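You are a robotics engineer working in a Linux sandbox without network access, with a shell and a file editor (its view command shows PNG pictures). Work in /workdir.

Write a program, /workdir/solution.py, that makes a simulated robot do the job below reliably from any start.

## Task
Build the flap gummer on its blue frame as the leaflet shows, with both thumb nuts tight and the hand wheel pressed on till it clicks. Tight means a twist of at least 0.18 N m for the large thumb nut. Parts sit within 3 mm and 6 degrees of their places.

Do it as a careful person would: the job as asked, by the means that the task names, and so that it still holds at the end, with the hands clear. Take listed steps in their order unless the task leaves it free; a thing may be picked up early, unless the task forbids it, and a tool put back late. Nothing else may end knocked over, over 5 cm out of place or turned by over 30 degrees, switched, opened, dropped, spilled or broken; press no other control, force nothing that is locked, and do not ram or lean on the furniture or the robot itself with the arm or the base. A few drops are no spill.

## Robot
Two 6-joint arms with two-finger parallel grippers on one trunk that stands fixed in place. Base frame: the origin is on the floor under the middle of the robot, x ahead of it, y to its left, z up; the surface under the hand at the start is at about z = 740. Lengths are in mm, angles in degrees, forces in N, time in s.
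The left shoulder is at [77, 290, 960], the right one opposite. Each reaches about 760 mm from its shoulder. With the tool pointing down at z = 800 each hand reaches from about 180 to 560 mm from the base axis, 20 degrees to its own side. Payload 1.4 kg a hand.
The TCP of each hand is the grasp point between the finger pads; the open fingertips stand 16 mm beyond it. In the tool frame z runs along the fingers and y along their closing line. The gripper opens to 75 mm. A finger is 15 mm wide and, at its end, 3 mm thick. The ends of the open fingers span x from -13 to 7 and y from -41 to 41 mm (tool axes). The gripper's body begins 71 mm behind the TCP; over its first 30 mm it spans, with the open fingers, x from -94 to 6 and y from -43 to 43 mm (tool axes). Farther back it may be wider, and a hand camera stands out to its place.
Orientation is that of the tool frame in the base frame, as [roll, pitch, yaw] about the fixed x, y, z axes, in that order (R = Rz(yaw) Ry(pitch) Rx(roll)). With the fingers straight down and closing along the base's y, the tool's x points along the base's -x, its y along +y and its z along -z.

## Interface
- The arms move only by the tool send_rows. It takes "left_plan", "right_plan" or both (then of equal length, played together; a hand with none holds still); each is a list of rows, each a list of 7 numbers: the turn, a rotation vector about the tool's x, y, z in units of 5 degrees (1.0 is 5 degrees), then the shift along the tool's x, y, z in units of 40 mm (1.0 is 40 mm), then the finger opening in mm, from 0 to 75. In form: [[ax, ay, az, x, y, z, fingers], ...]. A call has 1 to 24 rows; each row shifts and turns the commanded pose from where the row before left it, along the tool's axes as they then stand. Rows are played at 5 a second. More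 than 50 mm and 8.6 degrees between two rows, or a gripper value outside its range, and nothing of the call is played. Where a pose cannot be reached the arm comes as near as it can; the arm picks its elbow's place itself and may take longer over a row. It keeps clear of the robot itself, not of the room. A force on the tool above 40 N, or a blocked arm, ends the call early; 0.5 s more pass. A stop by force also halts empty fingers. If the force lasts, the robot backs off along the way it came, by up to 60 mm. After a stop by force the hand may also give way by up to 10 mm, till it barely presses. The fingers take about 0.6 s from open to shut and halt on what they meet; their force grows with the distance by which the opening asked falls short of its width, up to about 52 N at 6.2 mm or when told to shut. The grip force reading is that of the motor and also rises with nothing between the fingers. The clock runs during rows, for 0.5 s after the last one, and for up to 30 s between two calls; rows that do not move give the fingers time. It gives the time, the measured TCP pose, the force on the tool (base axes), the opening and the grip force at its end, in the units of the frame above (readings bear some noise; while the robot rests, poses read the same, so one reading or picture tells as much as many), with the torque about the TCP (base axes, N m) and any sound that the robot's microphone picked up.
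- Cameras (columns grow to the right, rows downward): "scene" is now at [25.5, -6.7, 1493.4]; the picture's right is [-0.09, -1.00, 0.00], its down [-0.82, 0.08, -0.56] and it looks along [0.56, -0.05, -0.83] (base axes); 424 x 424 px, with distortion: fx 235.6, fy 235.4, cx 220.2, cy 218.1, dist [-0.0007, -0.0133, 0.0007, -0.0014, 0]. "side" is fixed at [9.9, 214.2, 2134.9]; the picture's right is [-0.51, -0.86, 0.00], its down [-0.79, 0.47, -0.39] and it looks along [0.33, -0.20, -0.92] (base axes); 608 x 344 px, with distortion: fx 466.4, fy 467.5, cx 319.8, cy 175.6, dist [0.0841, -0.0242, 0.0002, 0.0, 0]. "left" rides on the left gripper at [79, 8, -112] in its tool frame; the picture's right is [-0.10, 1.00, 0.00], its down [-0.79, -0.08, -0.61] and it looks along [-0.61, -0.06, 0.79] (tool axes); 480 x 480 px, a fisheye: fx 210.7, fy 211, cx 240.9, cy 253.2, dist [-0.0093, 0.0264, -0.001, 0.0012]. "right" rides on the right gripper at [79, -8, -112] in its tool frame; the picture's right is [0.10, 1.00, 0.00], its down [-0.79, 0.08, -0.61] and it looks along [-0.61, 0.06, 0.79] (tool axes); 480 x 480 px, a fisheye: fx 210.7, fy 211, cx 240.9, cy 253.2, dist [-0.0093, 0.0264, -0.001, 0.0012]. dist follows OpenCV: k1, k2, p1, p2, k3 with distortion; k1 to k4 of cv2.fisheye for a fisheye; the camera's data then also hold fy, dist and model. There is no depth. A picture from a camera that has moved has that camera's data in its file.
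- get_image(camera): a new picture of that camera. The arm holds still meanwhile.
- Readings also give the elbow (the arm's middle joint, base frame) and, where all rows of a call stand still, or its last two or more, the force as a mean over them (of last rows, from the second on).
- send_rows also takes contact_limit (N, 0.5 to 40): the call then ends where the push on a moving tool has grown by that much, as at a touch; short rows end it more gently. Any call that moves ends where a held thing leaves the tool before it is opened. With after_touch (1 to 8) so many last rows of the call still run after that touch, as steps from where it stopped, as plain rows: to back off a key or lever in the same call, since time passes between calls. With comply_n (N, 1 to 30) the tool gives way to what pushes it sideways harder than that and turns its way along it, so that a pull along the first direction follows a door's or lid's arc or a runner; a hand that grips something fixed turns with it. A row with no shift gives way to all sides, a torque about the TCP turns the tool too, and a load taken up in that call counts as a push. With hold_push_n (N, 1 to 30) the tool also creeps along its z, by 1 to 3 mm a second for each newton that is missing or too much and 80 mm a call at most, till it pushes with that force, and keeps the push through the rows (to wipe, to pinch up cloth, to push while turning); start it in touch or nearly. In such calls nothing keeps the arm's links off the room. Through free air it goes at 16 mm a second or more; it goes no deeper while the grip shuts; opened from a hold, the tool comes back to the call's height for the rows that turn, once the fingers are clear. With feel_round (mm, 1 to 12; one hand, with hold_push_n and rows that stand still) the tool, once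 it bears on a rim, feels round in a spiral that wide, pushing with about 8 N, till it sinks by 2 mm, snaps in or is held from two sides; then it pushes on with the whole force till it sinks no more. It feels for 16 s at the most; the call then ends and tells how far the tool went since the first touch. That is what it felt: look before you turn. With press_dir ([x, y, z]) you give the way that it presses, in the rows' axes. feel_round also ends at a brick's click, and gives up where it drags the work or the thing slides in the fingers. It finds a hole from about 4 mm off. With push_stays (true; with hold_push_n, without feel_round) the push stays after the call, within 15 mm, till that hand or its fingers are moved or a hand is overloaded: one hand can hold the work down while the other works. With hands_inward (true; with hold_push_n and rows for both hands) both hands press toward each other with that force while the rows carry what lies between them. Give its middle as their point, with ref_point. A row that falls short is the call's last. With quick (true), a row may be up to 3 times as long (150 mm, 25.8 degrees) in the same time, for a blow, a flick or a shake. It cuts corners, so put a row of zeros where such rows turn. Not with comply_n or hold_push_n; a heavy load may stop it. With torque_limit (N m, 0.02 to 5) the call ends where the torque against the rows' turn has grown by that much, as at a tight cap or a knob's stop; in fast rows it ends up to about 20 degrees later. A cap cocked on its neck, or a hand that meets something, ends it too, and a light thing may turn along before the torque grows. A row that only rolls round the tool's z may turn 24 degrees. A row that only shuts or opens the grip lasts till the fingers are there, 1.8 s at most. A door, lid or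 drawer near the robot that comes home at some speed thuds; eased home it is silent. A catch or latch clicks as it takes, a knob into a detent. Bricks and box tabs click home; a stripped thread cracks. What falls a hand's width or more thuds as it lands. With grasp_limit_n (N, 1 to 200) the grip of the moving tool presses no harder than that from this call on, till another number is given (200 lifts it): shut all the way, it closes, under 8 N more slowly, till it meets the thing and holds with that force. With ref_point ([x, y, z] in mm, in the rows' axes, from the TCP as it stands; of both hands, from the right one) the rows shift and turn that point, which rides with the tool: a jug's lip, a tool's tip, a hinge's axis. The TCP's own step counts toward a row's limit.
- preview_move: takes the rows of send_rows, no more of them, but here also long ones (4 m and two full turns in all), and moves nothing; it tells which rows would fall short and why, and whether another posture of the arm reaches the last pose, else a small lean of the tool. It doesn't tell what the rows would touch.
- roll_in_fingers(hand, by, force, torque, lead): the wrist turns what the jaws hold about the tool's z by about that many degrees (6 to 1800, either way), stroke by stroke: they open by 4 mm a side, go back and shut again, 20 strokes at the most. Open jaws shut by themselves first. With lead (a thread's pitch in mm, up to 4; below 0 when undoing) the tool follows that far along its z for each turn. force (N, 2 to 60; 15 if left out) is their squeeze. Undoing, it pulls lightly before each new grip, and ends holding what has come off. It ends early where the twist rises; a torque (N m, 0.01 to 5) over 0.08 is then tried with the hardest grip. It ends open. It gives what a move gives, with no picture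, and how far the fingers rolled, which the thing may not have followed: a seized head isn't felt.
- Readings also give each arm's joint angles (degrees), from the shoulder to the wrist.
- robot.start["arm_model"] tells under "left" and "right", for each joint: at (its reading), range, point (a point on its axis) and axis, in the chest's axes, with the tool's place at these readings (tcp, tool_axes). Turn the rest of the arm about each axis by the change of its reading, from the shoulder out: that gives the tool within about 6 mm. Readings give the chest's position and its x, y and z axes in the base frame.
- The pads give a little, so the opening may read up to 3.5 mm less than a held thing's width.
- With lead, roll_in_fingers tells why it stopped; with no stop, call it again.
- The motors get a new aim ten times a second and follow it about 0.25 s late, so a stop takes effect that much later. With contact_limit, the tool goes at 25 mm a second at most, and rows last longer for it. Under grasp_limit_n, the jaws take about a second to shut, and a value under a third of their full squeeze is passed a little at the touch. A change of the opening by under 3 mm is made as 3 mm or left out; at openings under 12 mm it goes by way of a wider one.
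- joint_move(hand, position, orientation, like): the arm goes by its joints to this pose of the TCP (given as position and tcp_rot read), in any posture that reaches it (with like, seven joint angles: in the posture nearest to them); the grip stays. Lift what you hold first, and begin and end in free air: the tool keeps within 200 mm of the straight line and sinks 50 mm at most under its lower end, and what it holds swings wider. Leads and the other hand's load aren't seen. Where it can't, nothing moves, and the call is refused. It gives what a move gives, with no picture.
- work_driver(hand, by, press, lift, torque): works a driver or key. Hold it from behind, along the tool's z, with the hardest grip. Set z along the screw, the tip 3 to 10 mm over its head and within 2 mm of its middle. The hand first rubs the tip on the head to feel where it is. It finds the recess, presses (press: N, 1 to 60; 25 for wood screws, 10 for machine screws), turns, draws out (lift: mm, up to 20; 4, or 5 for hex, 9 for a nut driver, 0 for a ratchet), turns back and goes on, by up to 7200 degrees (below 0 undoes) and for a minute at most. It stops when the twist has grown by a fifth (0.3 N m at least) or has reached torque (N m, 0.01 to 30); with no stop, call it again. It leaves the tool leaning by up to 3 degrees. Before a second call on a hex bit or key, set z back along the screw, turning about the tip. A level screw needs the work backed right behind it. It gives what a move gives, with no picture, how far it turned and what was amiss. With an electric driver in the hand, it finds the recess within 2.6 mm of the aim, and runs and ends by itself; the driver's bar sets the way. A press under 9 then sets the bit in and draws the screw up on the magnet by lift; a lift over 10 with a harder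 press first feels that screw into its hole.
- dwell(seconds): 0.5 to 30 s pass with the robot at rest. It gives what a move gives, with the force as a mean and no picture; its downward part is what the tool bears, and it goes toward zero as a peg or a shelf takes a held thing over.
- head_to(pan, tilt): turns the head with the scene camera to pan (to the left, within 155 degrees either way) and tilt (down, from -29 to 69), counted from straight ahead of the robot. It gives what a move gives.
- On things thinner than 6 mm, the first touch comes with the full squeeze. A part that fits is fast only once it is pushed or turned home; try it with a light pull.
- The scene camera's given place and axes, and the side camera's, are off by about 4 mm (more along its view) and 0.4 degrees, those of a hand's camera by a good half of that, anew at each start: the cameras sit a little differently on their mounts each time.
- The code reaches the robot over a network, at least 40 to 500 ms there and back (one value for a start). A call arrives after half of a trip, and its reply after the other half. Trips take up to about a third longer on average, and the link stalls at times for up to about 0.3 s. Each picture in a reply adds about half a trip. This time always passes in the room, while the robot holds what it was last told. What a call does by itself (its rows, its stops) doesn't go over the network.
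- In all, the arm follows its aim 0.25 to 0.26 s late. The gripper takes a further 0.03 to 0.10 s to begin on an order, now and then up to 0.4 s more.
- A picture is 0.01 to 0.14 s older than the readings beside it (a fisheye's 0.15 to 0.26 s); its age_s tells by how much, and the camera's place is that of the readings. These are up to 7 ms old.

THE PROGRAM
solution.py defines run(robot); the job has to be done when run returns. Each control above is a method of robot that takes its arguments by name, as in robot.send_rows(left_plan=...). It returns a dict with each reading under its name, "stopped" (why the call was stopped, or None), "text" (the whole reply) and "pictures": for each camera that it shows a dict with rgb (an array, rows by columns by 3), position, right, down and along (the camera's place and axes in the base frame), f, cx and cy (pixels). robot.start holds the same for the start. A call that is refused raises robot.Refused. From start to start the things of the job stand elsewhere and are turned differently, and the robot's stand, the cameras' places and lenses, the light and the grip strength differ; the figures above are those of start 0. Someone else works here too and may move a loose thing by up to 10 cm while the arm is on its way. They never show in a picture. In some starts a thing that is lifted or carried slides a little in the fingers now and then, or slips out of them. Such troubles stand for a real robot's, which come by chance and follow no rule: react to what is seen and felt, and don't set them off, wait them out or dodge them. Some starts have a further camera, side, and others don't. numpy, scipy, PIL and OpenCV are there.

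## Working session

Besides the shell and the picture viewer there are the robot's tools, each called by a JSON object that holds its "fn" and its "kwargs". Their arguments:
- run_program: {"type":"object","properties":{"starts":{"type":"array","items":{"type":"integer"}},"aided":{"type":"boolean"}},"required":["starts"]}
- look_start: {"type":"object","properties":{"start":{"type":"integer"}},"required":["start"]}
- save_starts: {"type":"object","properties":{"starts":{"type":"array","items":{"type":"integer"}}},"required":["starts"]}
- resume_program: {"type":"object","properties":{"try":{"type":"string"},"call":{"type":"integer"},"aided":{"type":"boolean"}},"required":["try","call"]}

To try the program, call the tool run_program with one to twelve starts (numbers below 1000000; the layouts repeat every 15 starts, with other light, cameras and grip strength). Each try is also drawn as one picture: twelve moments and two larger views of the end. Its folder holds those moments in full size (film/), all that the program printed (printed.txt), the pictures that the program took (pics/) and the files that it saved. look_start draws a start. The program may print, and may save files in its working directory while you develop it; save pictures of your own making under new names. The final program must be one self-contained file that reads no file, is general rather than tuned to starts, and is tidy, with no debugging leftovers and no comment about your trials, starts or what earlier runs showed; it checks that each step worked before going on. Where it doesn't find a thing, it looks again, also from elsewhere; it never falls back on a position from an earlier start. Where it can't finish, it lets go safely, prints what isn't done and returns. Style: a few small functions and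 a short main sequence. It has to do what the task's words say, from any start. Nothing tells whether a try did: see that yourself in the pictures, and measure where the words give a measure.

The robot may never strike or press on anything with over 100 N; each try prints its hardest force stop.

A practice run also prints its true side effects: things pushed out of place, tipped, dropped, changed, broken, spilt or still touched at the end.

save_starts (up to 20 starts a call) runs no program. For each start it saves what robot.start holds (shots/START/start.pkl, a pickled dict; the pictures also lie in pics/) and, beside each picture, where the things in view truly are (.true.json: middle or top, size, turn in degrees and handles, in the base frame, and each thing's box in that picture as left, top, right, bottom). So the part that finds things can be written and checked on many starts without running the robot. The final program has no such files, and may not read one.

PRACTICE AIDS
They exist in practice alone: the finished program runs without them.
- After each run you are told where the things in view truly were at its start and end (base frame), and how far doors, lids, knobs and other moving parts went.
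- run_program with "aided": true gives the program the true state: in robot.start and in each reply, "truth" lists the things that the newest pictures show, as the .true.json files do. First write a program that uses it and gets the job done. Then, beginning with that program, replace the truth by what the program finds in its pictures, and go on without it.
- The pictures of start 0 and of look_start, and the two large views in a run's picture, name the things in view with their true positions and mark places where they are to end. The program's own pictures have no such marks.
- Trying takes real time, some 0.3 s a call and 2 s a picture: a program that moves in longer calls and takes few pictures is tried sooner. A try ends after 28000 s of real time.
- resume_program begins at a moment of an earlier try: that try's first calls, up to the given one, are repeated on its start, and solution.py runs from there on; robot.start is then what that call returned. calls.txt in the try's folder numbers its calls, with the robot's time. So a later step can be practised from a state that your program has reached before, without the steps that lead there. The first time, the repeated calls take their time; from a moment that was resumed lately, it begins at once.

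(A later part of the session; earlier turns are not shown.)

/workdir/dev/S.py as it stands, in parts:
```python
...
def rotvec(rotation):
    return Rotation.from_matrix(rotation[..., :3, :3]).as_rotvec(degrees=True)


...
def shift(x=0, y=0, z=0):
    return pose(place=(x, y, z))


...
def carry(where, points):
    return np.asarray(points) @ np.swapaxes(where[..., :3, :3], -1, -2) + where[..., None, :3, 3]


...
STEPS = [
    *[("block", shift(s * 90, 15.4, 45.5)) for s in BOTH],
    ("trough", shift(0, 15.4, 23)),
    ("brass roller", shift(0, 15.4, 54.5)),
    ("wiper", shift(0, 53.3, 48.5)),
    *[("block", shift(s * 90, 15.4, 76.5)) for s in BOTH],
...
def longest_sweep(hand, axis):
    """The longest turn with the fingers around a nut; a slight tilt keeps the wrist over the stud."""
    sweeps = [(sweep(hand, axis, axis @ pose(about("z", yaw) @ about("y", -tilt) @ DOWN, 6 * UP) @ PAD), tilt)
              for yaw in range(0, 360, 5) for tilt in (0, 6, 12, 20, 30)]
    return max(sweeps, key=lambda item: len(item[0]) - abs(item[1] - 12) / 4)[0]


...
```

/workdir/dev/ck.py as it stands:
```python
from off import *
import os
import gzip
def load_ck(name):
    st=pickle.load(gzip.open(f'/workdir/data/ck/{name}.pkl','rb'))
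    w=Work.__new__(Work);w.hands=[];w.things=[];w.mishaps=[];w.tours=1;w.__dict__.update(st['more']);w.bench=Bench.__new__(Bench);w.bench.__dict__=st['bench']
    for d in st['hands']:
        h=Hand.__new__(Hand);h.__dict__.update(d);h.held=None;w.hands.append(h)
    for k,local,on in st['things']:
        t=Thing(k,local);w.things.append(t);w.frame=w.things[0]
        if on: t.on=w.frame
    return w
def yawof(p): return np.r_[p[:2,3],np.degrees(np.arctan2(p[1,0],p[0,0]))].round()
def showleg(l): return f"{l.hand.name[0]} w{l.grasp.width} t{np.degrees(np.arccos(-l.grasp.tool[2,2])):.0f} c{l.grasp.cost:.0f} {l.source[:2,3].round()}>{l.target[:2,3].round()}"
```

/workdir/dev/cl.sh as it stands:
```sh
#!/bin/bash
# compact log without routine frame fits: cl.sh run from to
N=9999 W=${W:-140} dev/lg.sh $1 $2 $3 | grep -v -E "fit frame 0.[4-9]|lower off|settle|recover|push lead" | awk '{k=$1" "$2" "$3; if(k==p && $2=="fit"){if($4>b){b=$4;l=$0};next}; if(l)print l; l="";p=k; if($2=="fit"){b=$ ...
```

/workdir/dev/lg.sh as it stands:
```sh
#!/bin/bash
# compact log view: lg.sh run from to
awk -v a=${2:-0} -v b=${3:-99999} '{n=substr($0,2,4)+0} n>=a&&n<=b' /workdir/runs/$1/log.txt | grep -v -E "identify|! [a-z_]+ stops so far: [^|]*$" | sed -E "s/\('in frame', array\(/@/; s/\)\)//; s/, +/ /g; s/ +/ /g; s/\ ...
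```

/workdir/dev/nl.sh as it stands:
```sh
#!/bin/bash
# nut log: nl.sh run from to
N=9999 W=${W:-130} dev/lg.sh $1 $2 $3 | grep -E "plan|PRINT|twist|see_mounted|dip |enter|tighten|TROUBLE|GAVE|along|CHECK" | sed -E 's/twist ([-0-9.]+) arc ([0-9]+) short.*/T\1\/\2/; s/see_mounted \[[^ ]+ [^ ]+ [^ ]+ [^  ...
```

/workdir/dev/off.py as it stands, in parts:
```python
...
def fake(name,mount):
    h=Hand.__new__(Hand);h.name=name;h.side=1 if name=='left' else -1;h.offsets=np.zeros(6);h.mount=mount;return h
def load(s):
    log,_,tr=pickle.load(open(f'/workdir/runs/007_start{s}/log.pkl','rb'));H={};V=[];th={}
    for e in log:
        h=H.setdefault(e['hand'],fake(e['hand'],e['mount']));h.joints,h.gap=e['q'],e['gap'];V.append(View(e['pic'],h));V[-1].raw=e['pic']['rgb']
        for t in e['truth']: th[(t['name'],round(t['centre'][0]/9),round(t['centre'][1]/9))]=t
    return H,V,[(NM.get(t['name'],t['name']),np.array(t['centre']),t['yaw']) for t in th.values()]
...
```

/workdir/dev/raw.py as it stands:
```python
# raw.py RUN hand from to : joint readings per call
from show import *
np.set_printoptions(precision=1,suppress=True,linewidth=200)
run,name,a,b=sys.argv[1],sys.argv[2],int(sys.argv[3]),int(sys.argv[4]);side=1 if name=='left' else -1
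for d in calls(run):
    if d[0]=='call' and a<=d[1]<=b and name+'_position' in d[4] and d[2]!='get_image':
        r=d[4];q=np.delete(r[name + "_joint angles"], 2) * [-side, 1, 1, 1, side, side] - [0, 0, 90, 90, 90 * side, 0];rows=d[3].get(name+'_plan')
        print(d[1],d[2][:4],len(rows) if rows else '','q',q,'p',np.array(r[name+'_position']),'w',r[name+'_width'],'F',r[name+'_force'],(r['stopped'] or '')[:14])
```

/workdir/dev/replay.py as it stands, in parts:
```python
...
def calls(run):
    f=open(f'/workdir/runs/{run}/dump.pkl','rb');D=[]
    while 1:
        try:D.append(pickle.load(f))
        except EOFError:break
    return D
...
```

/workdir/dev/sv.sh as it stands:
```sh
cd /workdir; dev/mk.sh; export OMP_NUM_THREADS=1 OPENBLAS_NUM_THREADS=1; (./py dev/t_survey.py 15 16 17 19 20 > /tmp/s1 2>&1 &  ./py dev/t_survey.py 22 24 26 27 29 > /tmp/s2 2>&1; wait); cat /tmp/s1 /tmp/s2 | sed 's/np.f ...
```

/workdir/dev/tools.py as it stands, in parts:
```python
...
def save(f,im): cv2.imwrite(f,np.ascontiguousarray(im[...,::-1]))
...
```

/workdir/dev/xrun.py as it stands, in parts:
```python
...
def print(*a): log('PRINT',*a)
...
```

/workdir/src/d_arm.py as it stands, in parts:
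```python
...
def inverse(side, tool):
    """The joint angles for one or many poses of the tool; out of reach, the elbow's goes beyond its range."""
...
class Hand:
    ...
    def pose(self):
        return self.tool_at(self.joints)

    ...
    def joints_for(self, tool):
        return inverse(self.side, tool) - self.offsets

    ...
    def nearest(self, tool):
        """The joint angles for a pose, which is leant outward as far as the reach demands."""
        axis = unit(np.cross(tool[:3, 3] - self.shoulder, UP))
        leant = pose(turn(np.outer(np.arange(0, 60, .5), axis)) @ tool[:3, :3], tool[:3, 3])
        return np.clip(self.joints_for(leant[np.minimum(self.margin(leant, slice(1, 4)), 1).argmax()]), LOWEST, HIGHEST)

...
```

```bash
cd /workdir; cat > /tmp/t5.py <<'EOF'
from show import *
from ck import load_ck
np.set_printoptions(precision=1,suppress=True,linewidth=200)
D=calls('024_start29')
for d in D:
    if d[0]=='fit' and 928<=d[1]<=959 and d[7]=='frame':
        h=fake(d[2],d[6]);h.joints,h.gap,h.offsets=d[3:6]
        print(d[1],'%.2f'%d[10],'stud',carry(d[9],[-90,35.4,133])[0],'tcp',h.pose[:3,3],h.pose[:3,2]*57,'off',h.offsets,rotvec(d[9]))
        last=d[9]
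h.shoulder=np.array([60,-300,960])
for d in D:
    if d[0]=='fit' and d[1]==932 and d[7]=='frame': F=d[9]
s=longest_sweep(h,F@STEPS[12][1]);print(len(s),h.joints_for(s[[0,-1]]),s[0][:3,3],h.nearest(shift(z=35)@s[0]))
EOF
./py /tmp/t5.py
```

```text
928 0.40 stud [433.6  23.3 876. ] tcp [432.4  21.2 907.9] [  3.2  18.9 -53.7] off [-1.2 -0.   0.2  4.2 -0.7 -1.9] [  0.3   0.6 -85.5]
932 0.49 stud [432.9  24.7 874.7] tcp [433.6  19.4 907.6] [  3.8  18.  -53.9] off [-1.2 -0.   0.2  4.2 -0.7 -1.9] [ -0.5  -0.  -85.4]
943 0.48 stud [434.5  24.5 878.2] tcp [460.1  45.4 921.6] [ -1.6  14.4 -55.1] off [-1.2 -0.   0.2  4.2 -0.7 -1.9] [ -0.7   0.3 -85.2]
947 0.44 stud [435.5  23.5 876.3] tcp [453.9  43.  912.9] [ -3.5  13.7 -55.2] off [-1.2 -0.   0.2  4.2 -0.7 -1.9] [ -0.5   0.4 -85.3]
959 0.47 stud [433.7  24.  877.1] tcp [446.5  25.2 881.3] [ -7.2   9.9 -55.7] off [-1.2 -0.   0.2  4.2 -0.7 -1.9] [ -0.7   0.2 -84.8]
39 [[ 42.8  59.3 -53.5  -9.2  12.6  95. ]
 [ 41.7  59.6 -54.1  -8.3 -11.4 -94.2]] [435.6  22.1 883. ] [ 42.8  58.3 -59.7  -4.   12.5  95. ]
```

```bash
cd /workdir; cat > /tmp/t5.py <<'EOF'
from show import *
np.set_printoptions(precision=1,suppress=True,linewidth=200)
for d in calls('024_start29'):
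    if d[0]=='call' and d[1] in (941,942,944,946,958):
        if d[2]=='joint_move':
            k=d[3];print(d[1],'cmd q',inverse(-1,pose(Rotation.from_euler('xyz',k['orientation'],degrees=True).as_matrix(),k['position'])),np.array(k['position']))
        print(d[1],d[4]['right_wrist_torque'],d[4]['right_force'],d[4]['right_joint angles'])
import pickle
st=pickle.load(open('/workdir/shots/29/start.pkl','rb'));print([j['range'] for j in st['arm_model']['right']['joints']] if 'joints' in st['arm_model']['right'] else st['arm_model']['right'])
EOF
./py /tmp/t5.py | cut -c1-900
```

```text
941 [0.3, -0.32, 0.01] [-0.1, 1.4, -0.4] [42.9, 58.9, 0.0, 29.1, 79.0, 77.4, -95.1]
942 cmd q [ 42.9  58.1 -59.9  -4.   12.5  94.9] [442.5  46.1 923.3]
942 [0.28, -0.29, 0.04] [0.8, 1.9, -1.2] [42.9, 59.0, 0.0, 29.0, 79.0, 77.4, -95.1]
944 [0.02, -0.07, -0.04] [-2.1, -1.4, 0.5] [42.9, 59.1, 0.0, 30.3, 78.6, 77.3, -95.2]
946 [0.1, -0.17, 0.05] [-6.5, -6.1, 0.9] [42.9, 58.6, 0.0, 31.4, 78.9, 76.6, -95.9]
958 cmd q [ 42.1  60.6 -55.4  -6.4  12.5  95. ] [442.2  35.6 881.5]
958 [0.43, -0.46, -0.06] [-3.7, -2.4, 2.1] [42.1, 61.0, 0.0, 33.7, 79.9, 77.0, -92.5]
{'at': [0.2, -6.91, 0.0, 112.71, 73.39, 89.71, -0.37], 'range': [[-148.0, 173.0], [-88.0, 118.0], [0.0, 0.0], [2.0, 175.0], [-88.0, 88.0], [2.0, 178.0], [-118.0, 118.0]], 'point': [[60.0, -300.0, -40.9], [80.0, -299.9, 0.0], [80.0, -299.9, 0.0], [48.2, -300.0, 262.1], [300.3, -299.1, 253.1], [340.8, -299.0, 179.7], [301.9, -299.0, 143.8]], 'axis': [[0.0, 0.0, 1.0], [-0.0035, 1.0, 0.0], [0.0, 0.0, 0.0], [-0.0035, 1.0, 0.0], [-0.0035, 1.0, 0.0], [-0.9999, -0.0035, -0.0141], [0.0141, 0.0051, -0.9999]], 'slides': [False, False, False, False, False, False, False], 'tcp': [259.7, -298.7, 12.2], 'tool_axes': [[-0.9999, -0.01, -0.0141], [-0.01,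 0.9999, 0.005], [0.0141, 0.0051, -0.9999]]}
```

```bash
cd /workdir; cat > /tmp/t6.py <<'EOF'
from show import *
np.set_printoptions(precision=1,suppress=True,linewidth=200)
for run in sorted(glob.glob('/workdir/runs/02[134]_*')):
  run=os.path.basename(run)
  try: D=calls(run)
  except Exception: continue
  off={};mx={'left':-99,'right':-99}
  for d in D:
    if d[0]=='look': off[d[2]]=d[5]
    if d[0]=='call' and 'left_position' in d[4]:
      for name,side in (('left',1),('right',-1)):
        q=np.delete(d[4][name + "_joint angles"], 2) * [-side, 1, 1, 1, side, side] - [0, 0, 90, 90, 90 * side, 0];mx[name]=max(mx[name],q[3])
    if d[0]=='call' and d[2]=='joint_move':
        k=d[3];name=k['hand'];side=1 if name=='left' else -1;c=inverse(side,pose(Rotation.from_euler('xyz',k['orientation'],degrees=True).as_matrix(),k['position']))
        q=np.delete(d[4][name + "_joint angles"], 2) * [-side, 1, 1, 1, side, side] - [0, 0, 90, 90, 90 * side, 0]
        if np.abs(c-q).max()>3.2 : print('  ',run[:3],run[9:],d[1],name[0],'cmd',c,'err',q-c)
  print(run,{k:(round(v,1),off[k][3].round(1)) for k,v in mx.items() if k in off})
EOF
./py /tmp/t6.py | sed 's/np.float64//g' | cut -c1-150 | head -90
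```

```text
021_start18 {'left': ((-3.5), (2.6)), 'right': ((-9.0), (0.4))}
021_start31 {'left': ((-4.3), (1.4)), 'right': ((-8.5), (0.7))}
021_start42 {'left': ((-3.9), (-0.8)), 'right': ((-8.5), (-0.5))}
021_start47 {'left': ((-8.3), (0.0)), 'right': ((-9.6), (5.1))}
021_start49 {'left': ((-8.5), (1.0)), 'right': ((-8.6), (3.7))}
021_start52 {'left': ((-2.2), (-3.7)), 'right': ((-4.9), (2.6))}
021_start53 {'left': ((-3.6), (1.5)), 'right': ((-4.0), (0.7))}
   021 59 357 r cmd [ 44.   52.2 -49.7  -4.1  11.1 116.3] err [ 0.   1.3  0.8 -3.8  0.1 -0. ]
021_start59 {'left': ((-4.6), (1.6)), 'right': ((-5.7), (4.2))}
021_start84 {'left': ((-8.1), (1.2)), 'right': ((-8.4), (2.6))}
   023 45 1264 r cmd [ 36.2  81.9 -69.7 -14.3  26.6  10.3] err [-2.3 -8.5 -1.4 11.6  7.1 -2. ]
023_start45 {'left': ((-5.9), (2.0)), 'right': ((-2.3), (1.2))}
023_start46 {'left': ((-3.7), (1.9)), 'right': ((-4.0), (0.5))}
023_start48 {'left': ((-3.8), (3.0)), 'right': ((-8.6), (0.4))}
   023 50 761 r cmd [ -4.8  43.2   0.7 -49.   30.8 -96.7] err [-1.9 -3.6 -1.3  4.   7.4 -0.1]
023_start50 {'left': ((-3.7), (-0.4)), 'right': ((-3.5), (1.7))}
023_start51 {'left': ((-4.2), (2.7)), 'right': ((-6.5), (0.9))}
023_start55 {'left': ((-4.1), (2.2)), 'right': ((-6.8), (-1.6))}
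   023 56 1330 r cmd [  20.9   33.1   14.2  -42.3   11.6 -117.9] err [ -3.2  -0.1  -0.1   4.6 -12.4  -0. ]
023_start56 {'left': ((-3.3), (0.9)), 'right': ((-6.5), (2.7))}
023_start57 {'left': ((-4.8), (-0.9)), 'right': ((-3.3), (-0.5))}
   023 58 145 l cmd [-31.9  66.3 -66.1 -28.3  43.4  51.2] err [-0.  -0.3  3.7 -2.6 -0.1 -0. ]
023_start58 {'left': ((-4.3), (-2.3)), 'right': ((-5.0), (1.5))}
   023 64 1021 r cmd [ 31.6  27.8  26.1 -64.6  15.   65.1] err [-0.  -6.8 -4.2  9.6  0.8 -0.4]
023_start64 {'left': ((-3.4), (-0.3)), 'right': ((-7.9), (3.6))}
   024 29 942 r cmd [ 42.9  58.1 -59.9  -4.   12.5  94.9] err [ 0.   0.9 -1.1 -7.   0.1  0.2]
   024 29 958 r cmd [ 42.1  60.6 -55.4  -6.4  12.5  95. ] err [ 0.   0.4 -0.9 -3.7  0.5 -2.5]
024_start29 {'left': ((-4.5), (1.4)), 'right': ((-4.8), (4.2))}
024_start35 {'left': ((-4.2), (0.0)), 'right': ((-2.5), (1.5))}
024_start45 {'left': ((-3.0), (2.1)), 'right': ((-4.4), (1.3))}
024_start46 {'left': ((-4.3), (1.5)), 'right': ((-4.5), (0.7))}
024_start47 {'left': ((-7.8), (1.3)), 'right': ((-3.9), (4.8))}
   024 52 1252 r cmd [-17.4  79.1 -66.3 -12.   16.3 -63.2] err [-0.2  2.6 -4.2  2.5 -0.9 -0. ]
024_start52 {'left': ((-3.4), (-4.8)), 'right': ((-3.4), (2.6))}
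024_start53 {'left': ((-3.6), (0.8)), 'right': ((-3.4), (0.9))}
024_start55 {'left': ((-4.2), (1.8)), 'right': ((-3.3), (-1.3))}
   024 57 900 l cmd [ -3.9  73.7 -69.6 -17.7  -1.3 -97.4] err [ 0.1  1.3 -4.   1.7  0.   0.1]
024_start57 {'left': ((-5.3), (-0.8)), 'right': ((-2.4), (-0.7))}
   024 69 1117 l cmd [ -7.4  54.8 -39.2  -0.5  17.4 -40.1] err [ 0.5 -1.5  3.9  0.2 -0.9  1.9]
024_start69 {'left': ((-0.3), (1.4)), 'right': ((-8.0), (-0.0))}
```

```bash
cd /workdir; cat > /tmp/t6.py <<'EOF'
from show import *
np.set_printoptions(precision=1,suppress=True,linewidth=200)
for run in sorted(glob.glob('/workdir/runs/02[134]_*')):
  run=os.path.basename(run)
  try: D=calls(run)
  except Exception: continue
  for d in D:
    if d[0]=='call' and d[2]=='joint_move':
        k=d[3];name=k['hand'];side=1 if name=='left' else -1;c=inverse(side,pose(Rotation.from_euler('xyz',k['orientation'],degrees=True).as_matrix(),k['position']))
        q=np.delete(d[4][name + "_joint angles"], 2) * [-side, 1, 1, 1, side, side] - [0, 0, 90, 90, 90 * side, 0]
        if c[3]>-7.5 and (c[2]<-30 or run[9:] in('29','59')): print(run[:3],run[9:],d[1],name[0],'cmd',c,'err',q-c)
EOF
./py /tmp/t6.py | awk '{k=$1$2$4; n[k]++; if(n[k]<=3||$2==29||$2==59)print}' | cut -c1-150 | head -70
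```

```text
021 53 369 l cmd [-37.6  59.7 -59.9  -7.3  -8.  -41.5] err [-0.3 -0.5 -0.   0.2  0.4  0.1]
021 59 357 r cmd [ 44.   52.2 -49.7  -4.1  11.1 116.3] err [ 0.   1.3  0.8 -3.8  0.1 -0. ]
023 46 793 l cmd [-48.4  58.4 -62.5  -6.7   5.5  37.5] err [-0.2  2.   0.5 -0.1  0.5  0.2]
023 48 554 l cmd [ 40.7  72.9 -55.2  -3.1  30.8 -51.1] err [-0.   0.1  1.2 -2.6 -0.1  0.2]
023 50 677 r cmd [ 42.6  53.9 -52.7  -4.2   1.8  66.8] err [-0.   0.4 -0.3  0.4  0.6 -0.1]
023 50 1105 r cmd [ 19.5  61.  -54.4  -6.7  11.2  89.6] err [-0.  -0.   1.5 -0.8  0.6  0.1]
023 50 1205 r cmd [ 15.6  47.2 -39.8  -5.7  11.3 116.7] err [ 0.1  0.   0.4 -0.1  0.2  0.3]
023 51 753 l cmd [-33.4  48.1 -41.3  -4.6  10.3 116.4] err [-0.1 -0.   0.2 -0.1  0.2  0.3]
023 56 951 r cmd [ 41.4  62.  -67.4  -4.3  17.6  74.2] err [ 0.1  0.6  1.5 -2.2  0.1  0.7]
023 58 519 l cmd [  0.4  43.8 -39.4  -6.3   9.2  90.3] err [ 0.1  0.1 -0.2  0.1  0.2 -0.1]
023 58 886 r cmd [ 63.4  64.3 -67.3  -5.8 -19.1 106.7] err [0.  0.7 1.1 0.3 1.  0.1]
024 29 942 r cmd [ 42.9  58.1 -59.9  -4.   12.5  94.9] err [ 0.   0.9 -1.1 -7.   0.1  0.2]
024 29 958 r cmd [ 42.1  60.6 -55.4  -6.4  12.5  95. ] err [ 0.   0.4 -0.9 -3.7  0.5 -2.5]
024 29 2056 r cmd [ 53.6  63.7 -41.2  -5.3 -32.9  35.9] err [ 0.1 -0.1  0.1  0.  -0.1 -0.1]
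024 35 1021 r cmd [ 66.6  79.4 -63.   -3.  -46.   29.9] err [ 0.3 -0.6  0.7 -0.6  0.4 -0.3]
024 45 968 l cmd [-26.7  49.5 -43.7  -3.1  11.  114.9] err [ 0.   0.6 -0.1  0.1 -0.1  0.1]
024 52 1367 l cmd [-34.9  58.9 -48.3  -5.1   1.2 -59.8] err [ 0.  -0.1 -0.  -0.1 -0.1 -0.1]
024 53 576 r cmd [  38.2   59.8  -58.7   -7.5   19.6 -105. ] err [-0.1  0.7 -0.6  1.4  0.6  0.2]
024 53 698 r cmd [ 62.4  62.5 -59.3  -7.2 -30.9  97.7] err [ 0.  -1.3  0.5 -0.6  0.3  0.2]
024 55 742 r cmd [ 44.8  46.7 -37.7  -3.7  10.4 115.3] err [ 0.   0.5 -0.   0.3 -0.  -0.1]
024 55 754 r cmd [ 45.   49.5 -35.4  -6.6  10.1 115.7] err [-0.1  0.1  0.7 -0.5  0.1  0.2]
024 55 765 r cmd [ 44.6  49.2 -34.7  -7.   10.5 115.9] err [-0.   0.1  0.6 -0.3  0.1  0.2]
024 69 719 l cmd [ 25.4  50.8 -41.3  -3.3   6.1 -28.5] err [ 0.2 -0.1  1.1 -1.  -0.2 -0. ]
024 69 734 l cmd [ 16.7  70.4 -65.7  -6.6   0.7 -93.4] err [ 0.  -0.1  1.2 -0.6 -0.2 -0. ]
024 69 1117 l cmd [ -7.4  54.8 -39.2  -0.5  17.4 -40.1] err [ 0.5 -1.5  3.9  0.2 -0.9  1.9]
```

```bash
cd /workdir; C=0 K=frame G=3 S=440 ./py dev/show.py 024_start29 943 947 959; python3 - <<'EOF'
from PIL import Image
import glob
a=Image.open('/tmp/o.png');f=sorted(glob.glob('/workdir/runs/024_start29/film/*'));print(f[6:9])
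o=Image.new('RGB',(1320,840));o.paste(a,(0,0))
for i,p in enumerate(f[7:10]): o.paste(Image.open(p).crop((100,0,540,400)),(440*i,440))
o.save('/tmp/o.png')
EOF
```

```text
['/workdir/runs/024_start29/film/06_1224s.png', '/workdir/runs/024_start29/film/07_1677s.png', '/workdir/runs/024_start29/film/08_2285s.png']
```

View /tmp/o.png

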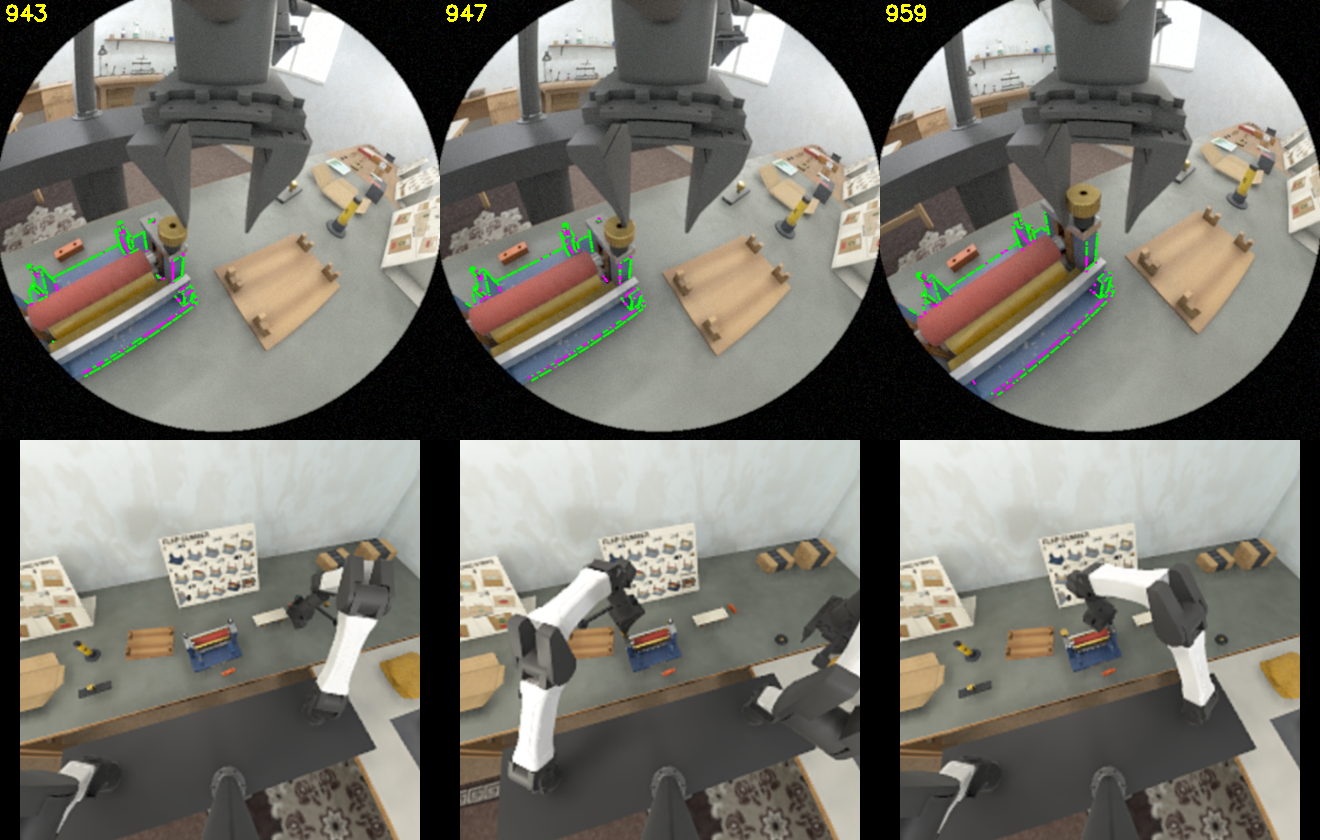

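```bash
cd /workdir; dev/nl.sh 024_start29 1646 1940 | cut -c1-900; ./py dev/raw.py 024_start29 right 1698 1706; ./py dev/raw.py 024_start29 right 1822 1829; N=30 dev/cl.sh 024_start29 2020 2057 | tail -22
```

```text
1646 GAVE UP 12 the nut could not be fitted
1646 CHECKPOINT 13
1646 plan nut 13.6 r w25 t10 c0 [386 132]>[446 -153] q[32 33 -5 -32 -9 94] 
1660 d13.2>0.1 as2.9 1674 d20.2>7.3 as0.1 1684 d20.6>7.0 as-0.6 1694 d21.4>9.3 1703 d23.0>14.2 1703 enter h9.4 T0.01/230 h9.3 T-0.03/230 h8.8 T0.00/230 h7.6 T-0.02/230 h7.2 T-0.02/230 h6.2 T-0.04/230 h5.4 T-0.01/230 h5.3 T0.00/230 h4.4 T0.01/230 h3.8 T0.04/230 h4 T0.02/230 h3.5 T-0.07/230 h3.6 T0.07/230 h3.2 T-0.03/230 h3.7 T0.02/230 h3.2 T-0.01/230 h3.8 T0.05/230 h1.5 T0.14/60 T0.00/60 T-0.02/60 T-0.06/50 F h2.9 T-0.03/60 T-0.05/60 T-0.04/60 T-0.09/50 F h3.3 T0.06/230 h3.7 T-0.04/230 h3 T0.11/60 T0.37/60 TIGHT 
1937 CHECKPOINT 14
1937 plan wheel 15.9 r w54 t40 c0 [286 -617]>[435 -173] q[-6 53 3 -45 49 -68] 
1698 send 4 q [ 31.   32.1  -8.4 -28.1  -8.8  94.1] p [ 464.  -137.7  909.4] w 24.0 F [-0.6, 0.1, -1.3] 
1700 send 4 q [ 31.   32.1  -8.4 -27.6  -8.8  94.1] p [ 462.4 -138.8  909.4] w 24.0 F [-0.2, -0.7, -1.4] 
1701 send 4 q [ 31.6  32.1  -8.5 -27.6 -10.   93.2] p [ 462.  -137.9  911. ] w 24.0 F [-0.5, -0.8, -1.4] 
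1702 send 4 q [ 31.5  32.1  -8.5 -27.6 -10.   93.2] p [ 462.2 -138.2  911. ] w 24.0 F [0.6, -1.1, -1.0] 
1703 send 13 q [ 31.5  34.3  -8.6 -27.6  -9.9  92.9] p [ 460.6 -138.6  896. ] w 24.0 F [-4.9, -2.2, 0.6] 
1704 send 14 q [ 26.   52.9 -41.5  -8.7  -3.2  35.9] p [ 467.1 -140.3  892.9] w 24.0 F [4.9, 2.1, 3.9] stopped in row
1705 join  q [ 25.9  53.1 -41.8  -8.6  -3.3  35.9] p [ 467.8 -140.9  893.2] w 24.0 F [1.5, 1.3, 0.1] 
1706 send 3 q [ 25.9  53.1 -41.8  -8.6  -3.3  35.9] p [ 467.9 -141.2  893.4] w 24.0 F [0.5, -0.1, 0.9] 
1822 join  q [ 21.8  36.3 -13.  -22.9  11.6 117. ] p [ 473.2 -139.7  885.4] w 45.0 F [2.2, 1.4, 0.4] 
1824 send 4 q [ 21.7  36.4 -12.9 -23.   12.  115.9] p [ 472.5 -140.1  885.1] w 45.0 F [2.1, 1.5, -0.1] 
1825 send 4 q [ 21.7  37.2 -12.9 -22.9  12.3 115.9] p [ 470.6 -140.3  878.9] w 45.0 F [1.6, 0.4, -1.0] 
1826 send 4 q [ 21.7  37.1 -13.  -22.8  12.2 116.1] p [ 471.5 -140.1  879.8] w 25.5 F [0.9, 1.0, 0.4] 
1827 send 24 q [ 21.6  33.5  -7.  -35.1  -3.  -37.5] p [ 437.8 -130.8  881. ] w 0.0 F [0.0, 0.5, 2.7] stopped in row
1828 join  q [ 21.7  33.4  -7.  -35.1  -2.9 -37.5] p [ 437.4 -130.   880.8] w 0.0 F [-0.4, 0.7, 0.1] 
1829 send 16 q [  21.7   36.9  -12.5  -22.8   -4.6 -111.5] p [ 454.8 -113.7  881.3] w 0.0 F [-0.7, 4.7, 1.9] 
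2026 fit table 0.67 moved [-0.9 -6.6 0.1 1.4 0.2 -3.7] @[3.5 8.3 0 -1.3 -32.5 105.1] TRUE [-3 -32] foot 89 tilt 10
2026 fit frame 0.36 moved [0.5 1.6 -2.2 -2.6 3.7 2.7] z 3.3 
2033 dip 32.6 went 4.4 F [-21.3 -19.9 14.2]
2036 fit table 0.56 moved [0.4 -3.2 0 3.9 0.1 -4] @[4 7.1 1.1 -18.9 -30.6 94.1] TRUE [-19.7 -28] foot 74 tilt 17
2043 fit table 0.60 moved [0.2 -0.7 -0.1 -0.2 -0.1 -0.2] @[3.3 5.6 0 -21.4 -27.9 103.5] TRUE [-14.8 -29.6] foot 78 tilt 15
2050 dip 38.0 went 2.0 F [-11.7 -6.5 17.8]
2054 fit table 0.77 moved [-0.6 3.2 -0.1 -5.1 0 5.8] @[6.8 9.8 3.1 -12.5 -20.9 113.9] TRUE [-9 -23.2] foot 91 tilt 14
2054 fit frame 0.39 moved [-2 0.4 -1.3 -3.7 -3.5 4.8] z 0.6 
2055 ! send_rows stopped in row 3: the force on the tool passed its limit at 40 N 
2056 PRINT Trying again since the right arm was stopped: stopped in row 3: the force on the tool passed its limit at 40 N (the 
```

```bash
cd /workdir; N=40 W=130 dev/lg.sh 024_start29 1813 1836; N=14 W=150 dev/cl.sh 024_start29 1988 2026
```

```text
1814 fit frame 0.46 moved [0.1 0.1 0 0.2 0.3 -0.1] z 0.5 
1814 fit nut 0.70 moved [-0.1 -0.1 0 -2.2 -0.6 0.2] @[0 0.2 0 91.6 37 131] 
1814 fit nut 0.69 moved [-0.1 -0.2 0 -2 -0.5 3.7] @[0 0.2 0 91.5 36.8 130.7] 
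1814 fit nut 0.69 moved [-0.1 -0.1 0 -2.2 -0.6 0.9] @[0 0.2 0 91.6 37 130.9] 
1814 fit nut 0.70 moved [-0.1 -0.1 0 -2.5 -0.7 -2.8] @[0 0.2 0 91.8 37.2 131.2] 
1814 see_mounted [-0.1 -0.1 0 1.8 -1.5 4] 
1814 settle 0 calls left [0.4 -0.3 0.8 0.4 0.5 -0.8]
1816 grip 0/20 -> 24.6 16.2 z 142.4 F [-0.5 -0.6 0.5]
1818 push lead [0 1.1 0.7 -0.1 0.2 0] short [0.4 -0.4 0.1 -0.3 0.8 -0.2] off [0.3 -1 0 -4.6 0.5 3.6] gap 24.9 F [1.8 0.3 1.5] [-0.
1818 twist 0.02 arc 230 short [0.4 -0.4 0.1 -0.3 0.8 -0.2] T [-0.01 -0.03 0.02] gap 24.9 17.7
1819 grip 45/200 -> 45.0 0.1 z 139.9 F [-0.2 0.5 -1.5]
1823 fit frame 0.46 moved [0 -0.1 -0.1 -0.7 0.6 0.1] z 0.6 
1823 fit nut 0.68 moved [-0.1 -0.1 0 -2.1 -0.5 -0.4] @[0.1 0.2 0 91.6 36.9 130.6] 
1823 fit nut 0.68 moved [-0.1 -0.1 0 -1.8 -0.4 3.3] @[0 0.2 0 91.4 36.7 130.3] 
1823 fit nut 0.68 moved [-0.1 -0.1 0 -2.1 -0.5 0.5] @[0.1 0.2 0 91.6 36.8 130.5] 
1823 fit nut 0.68 moved [-0.1 -0.1 0 -2.4 -0.6 -3.2] @[0.1 0.2 0 91.8 37.1 130.8] 
1823 see_mounted [-0.1 -0.1 0 1.7 -1.5 3.5] 
1825 settle 2 calls left [0 -0.9 1.9 1.2 0.6 3.5]
1826 grip 0/20 -> 25.5 16.6 z 138.7 F [0.9 1.0 0.4]
1827 ! send_rows stopped in row 23 (right hand): the held thing left the tool; the commanded pose is now the measured one
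1829 push lead [0 1.1 0.7 -0.1 0.1 0] short [-1 -0.4 -0.1 -0.5 -5.5 -0.6] off [2.9 4.6 -1.7 19.8 -12.8 -2.7] gap 0.0 F [-0.7 4.7 1
1829 twist -0.07 arc 230 short [-1 -0.4 -0.1 -0.5 -5.5 -0.6] T [-0.02 -0.05 -0.07] gap 0.0 0.0
1830 grip 45/200 -> 45.0 0.1 z 144.0 F [-3.2 1.6 2.5]
1834 fit frame 0.45 moved [-0.1 -0.1 0.1 0.2 -1.3 0] z 0.6 
1834 fit nut 0.68 moved [-0.1 -0.1 0 -2.2 -0.5 0.1] @[0 0.2 0 91.6 36.9 130.6] 
1834 fit nut 0.67 moved [-0.1 -0.1 0 -1.9 -0.4 3.3] @[0 0.2 0 91.5 36.7 130.3] 
1834 fit nut 0.68 moved [-0.1 -0.1 0 -2.1 -0.5 0.6] @[0 0.2 0 91.6 36.9 130.6] 
1834 fit nut 0.68 moved [-0.1 -0.1 0 -2.5 -0.6 -3.1] @[0.1 0.2 0 91.9 37.1 130.9] 
1834 see_mounted [-0.1 -0.1 0 1.7 -1.5 3.6] 
1834 settle 0 calls left [-0.3 0.1 0.7 -0.3 -0.1 -0.6]
1836 grip 0/20 -> 25.2 17.1 z 142.2 F [0.6 0.2 0.5]
1988 press_on 
1988 CHECKPOINT 15
1988 plan table 15.3 r w56 t0 c0 [493 -370]>[373 -71] q[42 37 1 -42 1 57] 
1991 fit table 0.86 moved [-0.3 -0.7 1.2 9.9 -5.4 1.5] z 15.5 
1993 fit table 0.84 moved [0.2 0.3 0 -0.1 0 -1] z 14.4 
1996 grip 0/200 -> 55.2 55.9 z 30.5 F [0.0 0.0 -0.1]
1997 pick True 
2001 fit table 0.84 moved [0 0.4 0 -0.1 -0.1 -0.2] @[-0.3 -0.5 0.7 -0.8 -37.2 115] TRUE [-5.7 -37.7] foot 118 tilt 1
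2004 fit table 0.76 moved [0.1 -5 0.1 0.1 0 -0.4] @[0.7 12.5 0.5 -5.8 -35.3 100.3] TRUE [-6.4 -34.6] foot 84 tilt 12
2011 fit table 0.63 moved [-0.6 3.8 -0.1 -1.1 -0.1 0.4] @[3.1 10.4 -0.2 -3.4 -31.7 106.5] TRUE [-6 -31.7] foot 89 tilt 11
2011 fit frame 0.37 moved [-0.4 0.3 1.3 0.1 -2 -0.8] z -0.3 
2017 dip 34.3 went 7.8 F [0.2 1.1 11.4]
2019 fit table 0.69 moved [-0.4 5.1 -0.2 -2.1 0 7] @[1.6 14.4 -0.3 -2.7 -32.4 105.8] TRUE [-3 -32] foot 84 tilt 12
2026 fit table 0.67 moved [-0.9 -6.6 0.1 1.4 0.2 -3.7] @[3.5 8.3 0 -1.3 -32.5 105.1] TRUE [-3 -32] foot 89 tilt 10
```

```bash
cd /workdir; N=64 W=135 dev/cl.sh 024_start69 385 562 | grep -v -E "grip (0|2|3|4)[0-9]*/200 -> [0-9.]+ (0|5)|pick True|set_down|fit frame" | head -60
```

```text
385 fit brass roller 0.59 moved [0 -0.1 0.6 -0.4 -0.3 -0.7] @[0 0.1 0.6 -0.4 14.9 53.9] TRUE [6.8 15] foot 36 tilt 90
385 see_mounted [0 -0.1 0.6 -0.5 0.4 -0.6] 
385 mount 
385 CHECKPOINT 4
385 plan wiper 13.2 l w8.2 t30 c0 [28 502]>[445 417] q[-1 39 12 -51 30 -93] 
389 fit wiper 0.85 moved [-0.7 -0.3 0.2 -2 -0.7 5.6] z 5.6 
391 fit wiper 0.74 moved [-0.5 -0.4 0 -0.2 0.1 -1.4] z 4.2 
399 fit wiper 0.78 moved [-2.3 0 0.1 2.9 -0.9 3.5] @[-2 0.4 -0.2 2.6 54.7 137.5] TRUE [2.2 45.9] foot 137 tilt 1
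402 fit wiper 0.69 moved [0.6 0 0.1 -1.6 0.2 -3.4] @[0.5 0.1 0 -1.3 53.8 108.8] TRUE [-0.8 44.8] foot 111 tilt 3
407 fit wiper 0.72 moved [0.1 0 0 0 0 -0.1] @[2.2 0.5 -0.2 0.4 55.6 112] TRUE [-3.8 47.8] foot 109 tilt 4
411 dip 18.7 went 1.4 F [-2.4 0.0 6.3]
413 fit wiper 0.60 moved [0 0.1 -0.1 2 0.2 3.9] @[-0.3 0.7 0 -0.2 50.7 116.5] TRUE [-4.7 41.8] foot 115 tilt 2
420 fit wiper 0.71 moved [0 -0.1 0.1 -2 -0.2 -4] @[0.9 -1.2 0.1 -0.8 55.7 109.5] TRUE [-0.8 47.8] foot 108 tilt 4
423 dip 20.4 went 3.9 F [-2.6 0.1 5.4]
423 PRINT Trying again since the wiper does not go in.
429 fit wiper 0.82 moved [0.5 0 0 -0.1 0.3 -0.4] @[0.1 -0.2 -136.2 -74.4 -366.7 26.7] TRUE [-81.7 -363.6] foot 22 tilt 1
434 plan wiper 17.2 l w8.2 t30 c0 [29 502]>[448 420] q[0 39 12 -52 30 -93] 
437 fit wiper 0.84 moved [-0.6 -0.3 0.2 0.1 0.1 5.2] z 5.2 
439 fit wiper 0.76 moved [-0.3 -0.6 0 0.2 -0.1 -0.6] z 4.6 
447 fit wiper 0.72 moved [-2.5 0 0 2.9 -1 4.9] @[-1.9 0.2 0.1 1.6 53.7 142.3] TRUE [-2.8 45.8] foot 138 tilt 2
450 fit wiper 0.68 moved [1.3 -0.1 0.1 -2.5 0.4 -5.2] @[1.3 -0.2 0.2 -2.3 54.4 106.6] TRUE [-2.8 44.8] foot 107 tilt 4
453 dip 15.8 went 1.2 F [-3.2 -0.5 5.3]
455 fit wiper 0.64 moved [0.1 0 0 0.1 0.1 0.2] @[0.1 0.2 0.2 -1.6 52.9 111.1] TRUE [-3.8 44.8] foot 113 tilt 2
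462 fit wiper 0.68 moved [-0.2 0 0 0.1 -0.1 0.1] @[0 -0.4 0.1 1.4 55.7 110.5] TRUE [1.2 47.9] foot 110 tilt 3
464 dip 20.7 went 5.6 F [-3.4 -1.8 4.8]
464 PRINT Trying again since the wiper does not go in.
470 fit wiper 0.78 moved [0.3 0 -0.1 -0.2 0.2 -0.8] @[1.3 -0.3 -136.1 -71.9 -365.5 28.1] TRUE [-80.7 -362.6] foot 24 tilt 2
475 plan wiper 20.0 l w8.2 t20 c0 [31 498]>[172 556] q[51 38 24 -50 16 -51] || l w8.2 t0 c0 [172 556]>[448 420] q[12 35 6 -42 1 -105] 
478 fit wiper 0.87 moved [-0.5 -0.6 0.1 1 0.9 4.2] z 4.2 
480 fit wiper 0.80 moved [-0.2 -1 -0.1 0.1 -0.4 0.7] z 4.9 
487 fit wiper 0.86 moved [-0.7 0 0.8 -5.1 0 -0.4] @[14.2 -15.3 90.4 -132.6 -222 28.5] TRUE [-127.2 -218.4] foot 0 tilt 14
496 plan wiper 10.8 l w8.2 t0 c0 [169 557]>[448 420] q[12 35 6 -42 1 -105] 
499 fit wiper 0.88 moved [-0.9 -0.6 -0.7 7.5 -1.9 -1.6] z -1.6 
501 fit wiper 0.86 moved [0.1 -0.1 -0.1 0 0.7 1.2] z -0.4 
509 fit wiper 0.63 moved [0.4 0 0 0.7 0 1.5] @[0.7 -0.3 -0.2 2.2 55.8 135.3] TRUE [-1.8 46.8] foot 138 tilt 1
511 fit wiper 0.66 moved [-3.3 0 0.1 0.1 -1.2 0.2] @[-3 0.2 0.2 -0.6 52 113.3] TRUE [-2.8 44.8] foot 116 tilt 1
518 fit wiper 0.67 moved [2.9 0 -0.1 -0.2 1.1 0.7] @[5.1 0.7 0.1 -0.1 58.3 117.8] TRUE [0.2 48.9] foot 117 tilt 5
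521 dip 28.8 went 26.3 F [-2.2 0.3 -1.9]
521 enter 
524 fit wiper 0.60 moved [-3.2 0 0.1 0.1 -1.2 -0.3] @[-3.3 0.1 0.2 -0.1 51 67.5] TRUE [-0.8 44.8] foot 69 tilt 0
531 fit wiper 0.63 moved [2.5 0 -0.1 0.2 0.9 -1] @[0.2 -0.2 0 -0.9 57.3 65] TRUE [-1.9 49.8] foot 68 tilt 1
533 dip 19.4 went 8.1 F [-4.4 -0.4 2.1]
535 fit wiper 0.60 moved [-2.4 0 0 -0.1 -0.8 0.8] @[-2.6 -0.2 0 0.1 52.2 66.2] TRUE [-0.8 44.8] foot 69 tilt 1
539 fit wiper 0.63 moved [2.8 0 -0.1 -0.4 1 0.4] @[1 0.1 0 -0.9 57.3 66.7] TRUE [-1.8 48.8] foot 68 tilt 2
542 dip 20.8 went 8.5 F [-3.0 -0.7 2.0]
542 PRINT Trying again since the wiper does not go in.
547 fit wiper 0.77 moved [-0.3 0 0 0.2 -0.2 -1.3] @[-0.6 0 92.1 -130.9 -231.6 25.4] TRUE [-124 -230.3] foot 25 tilt 1
```

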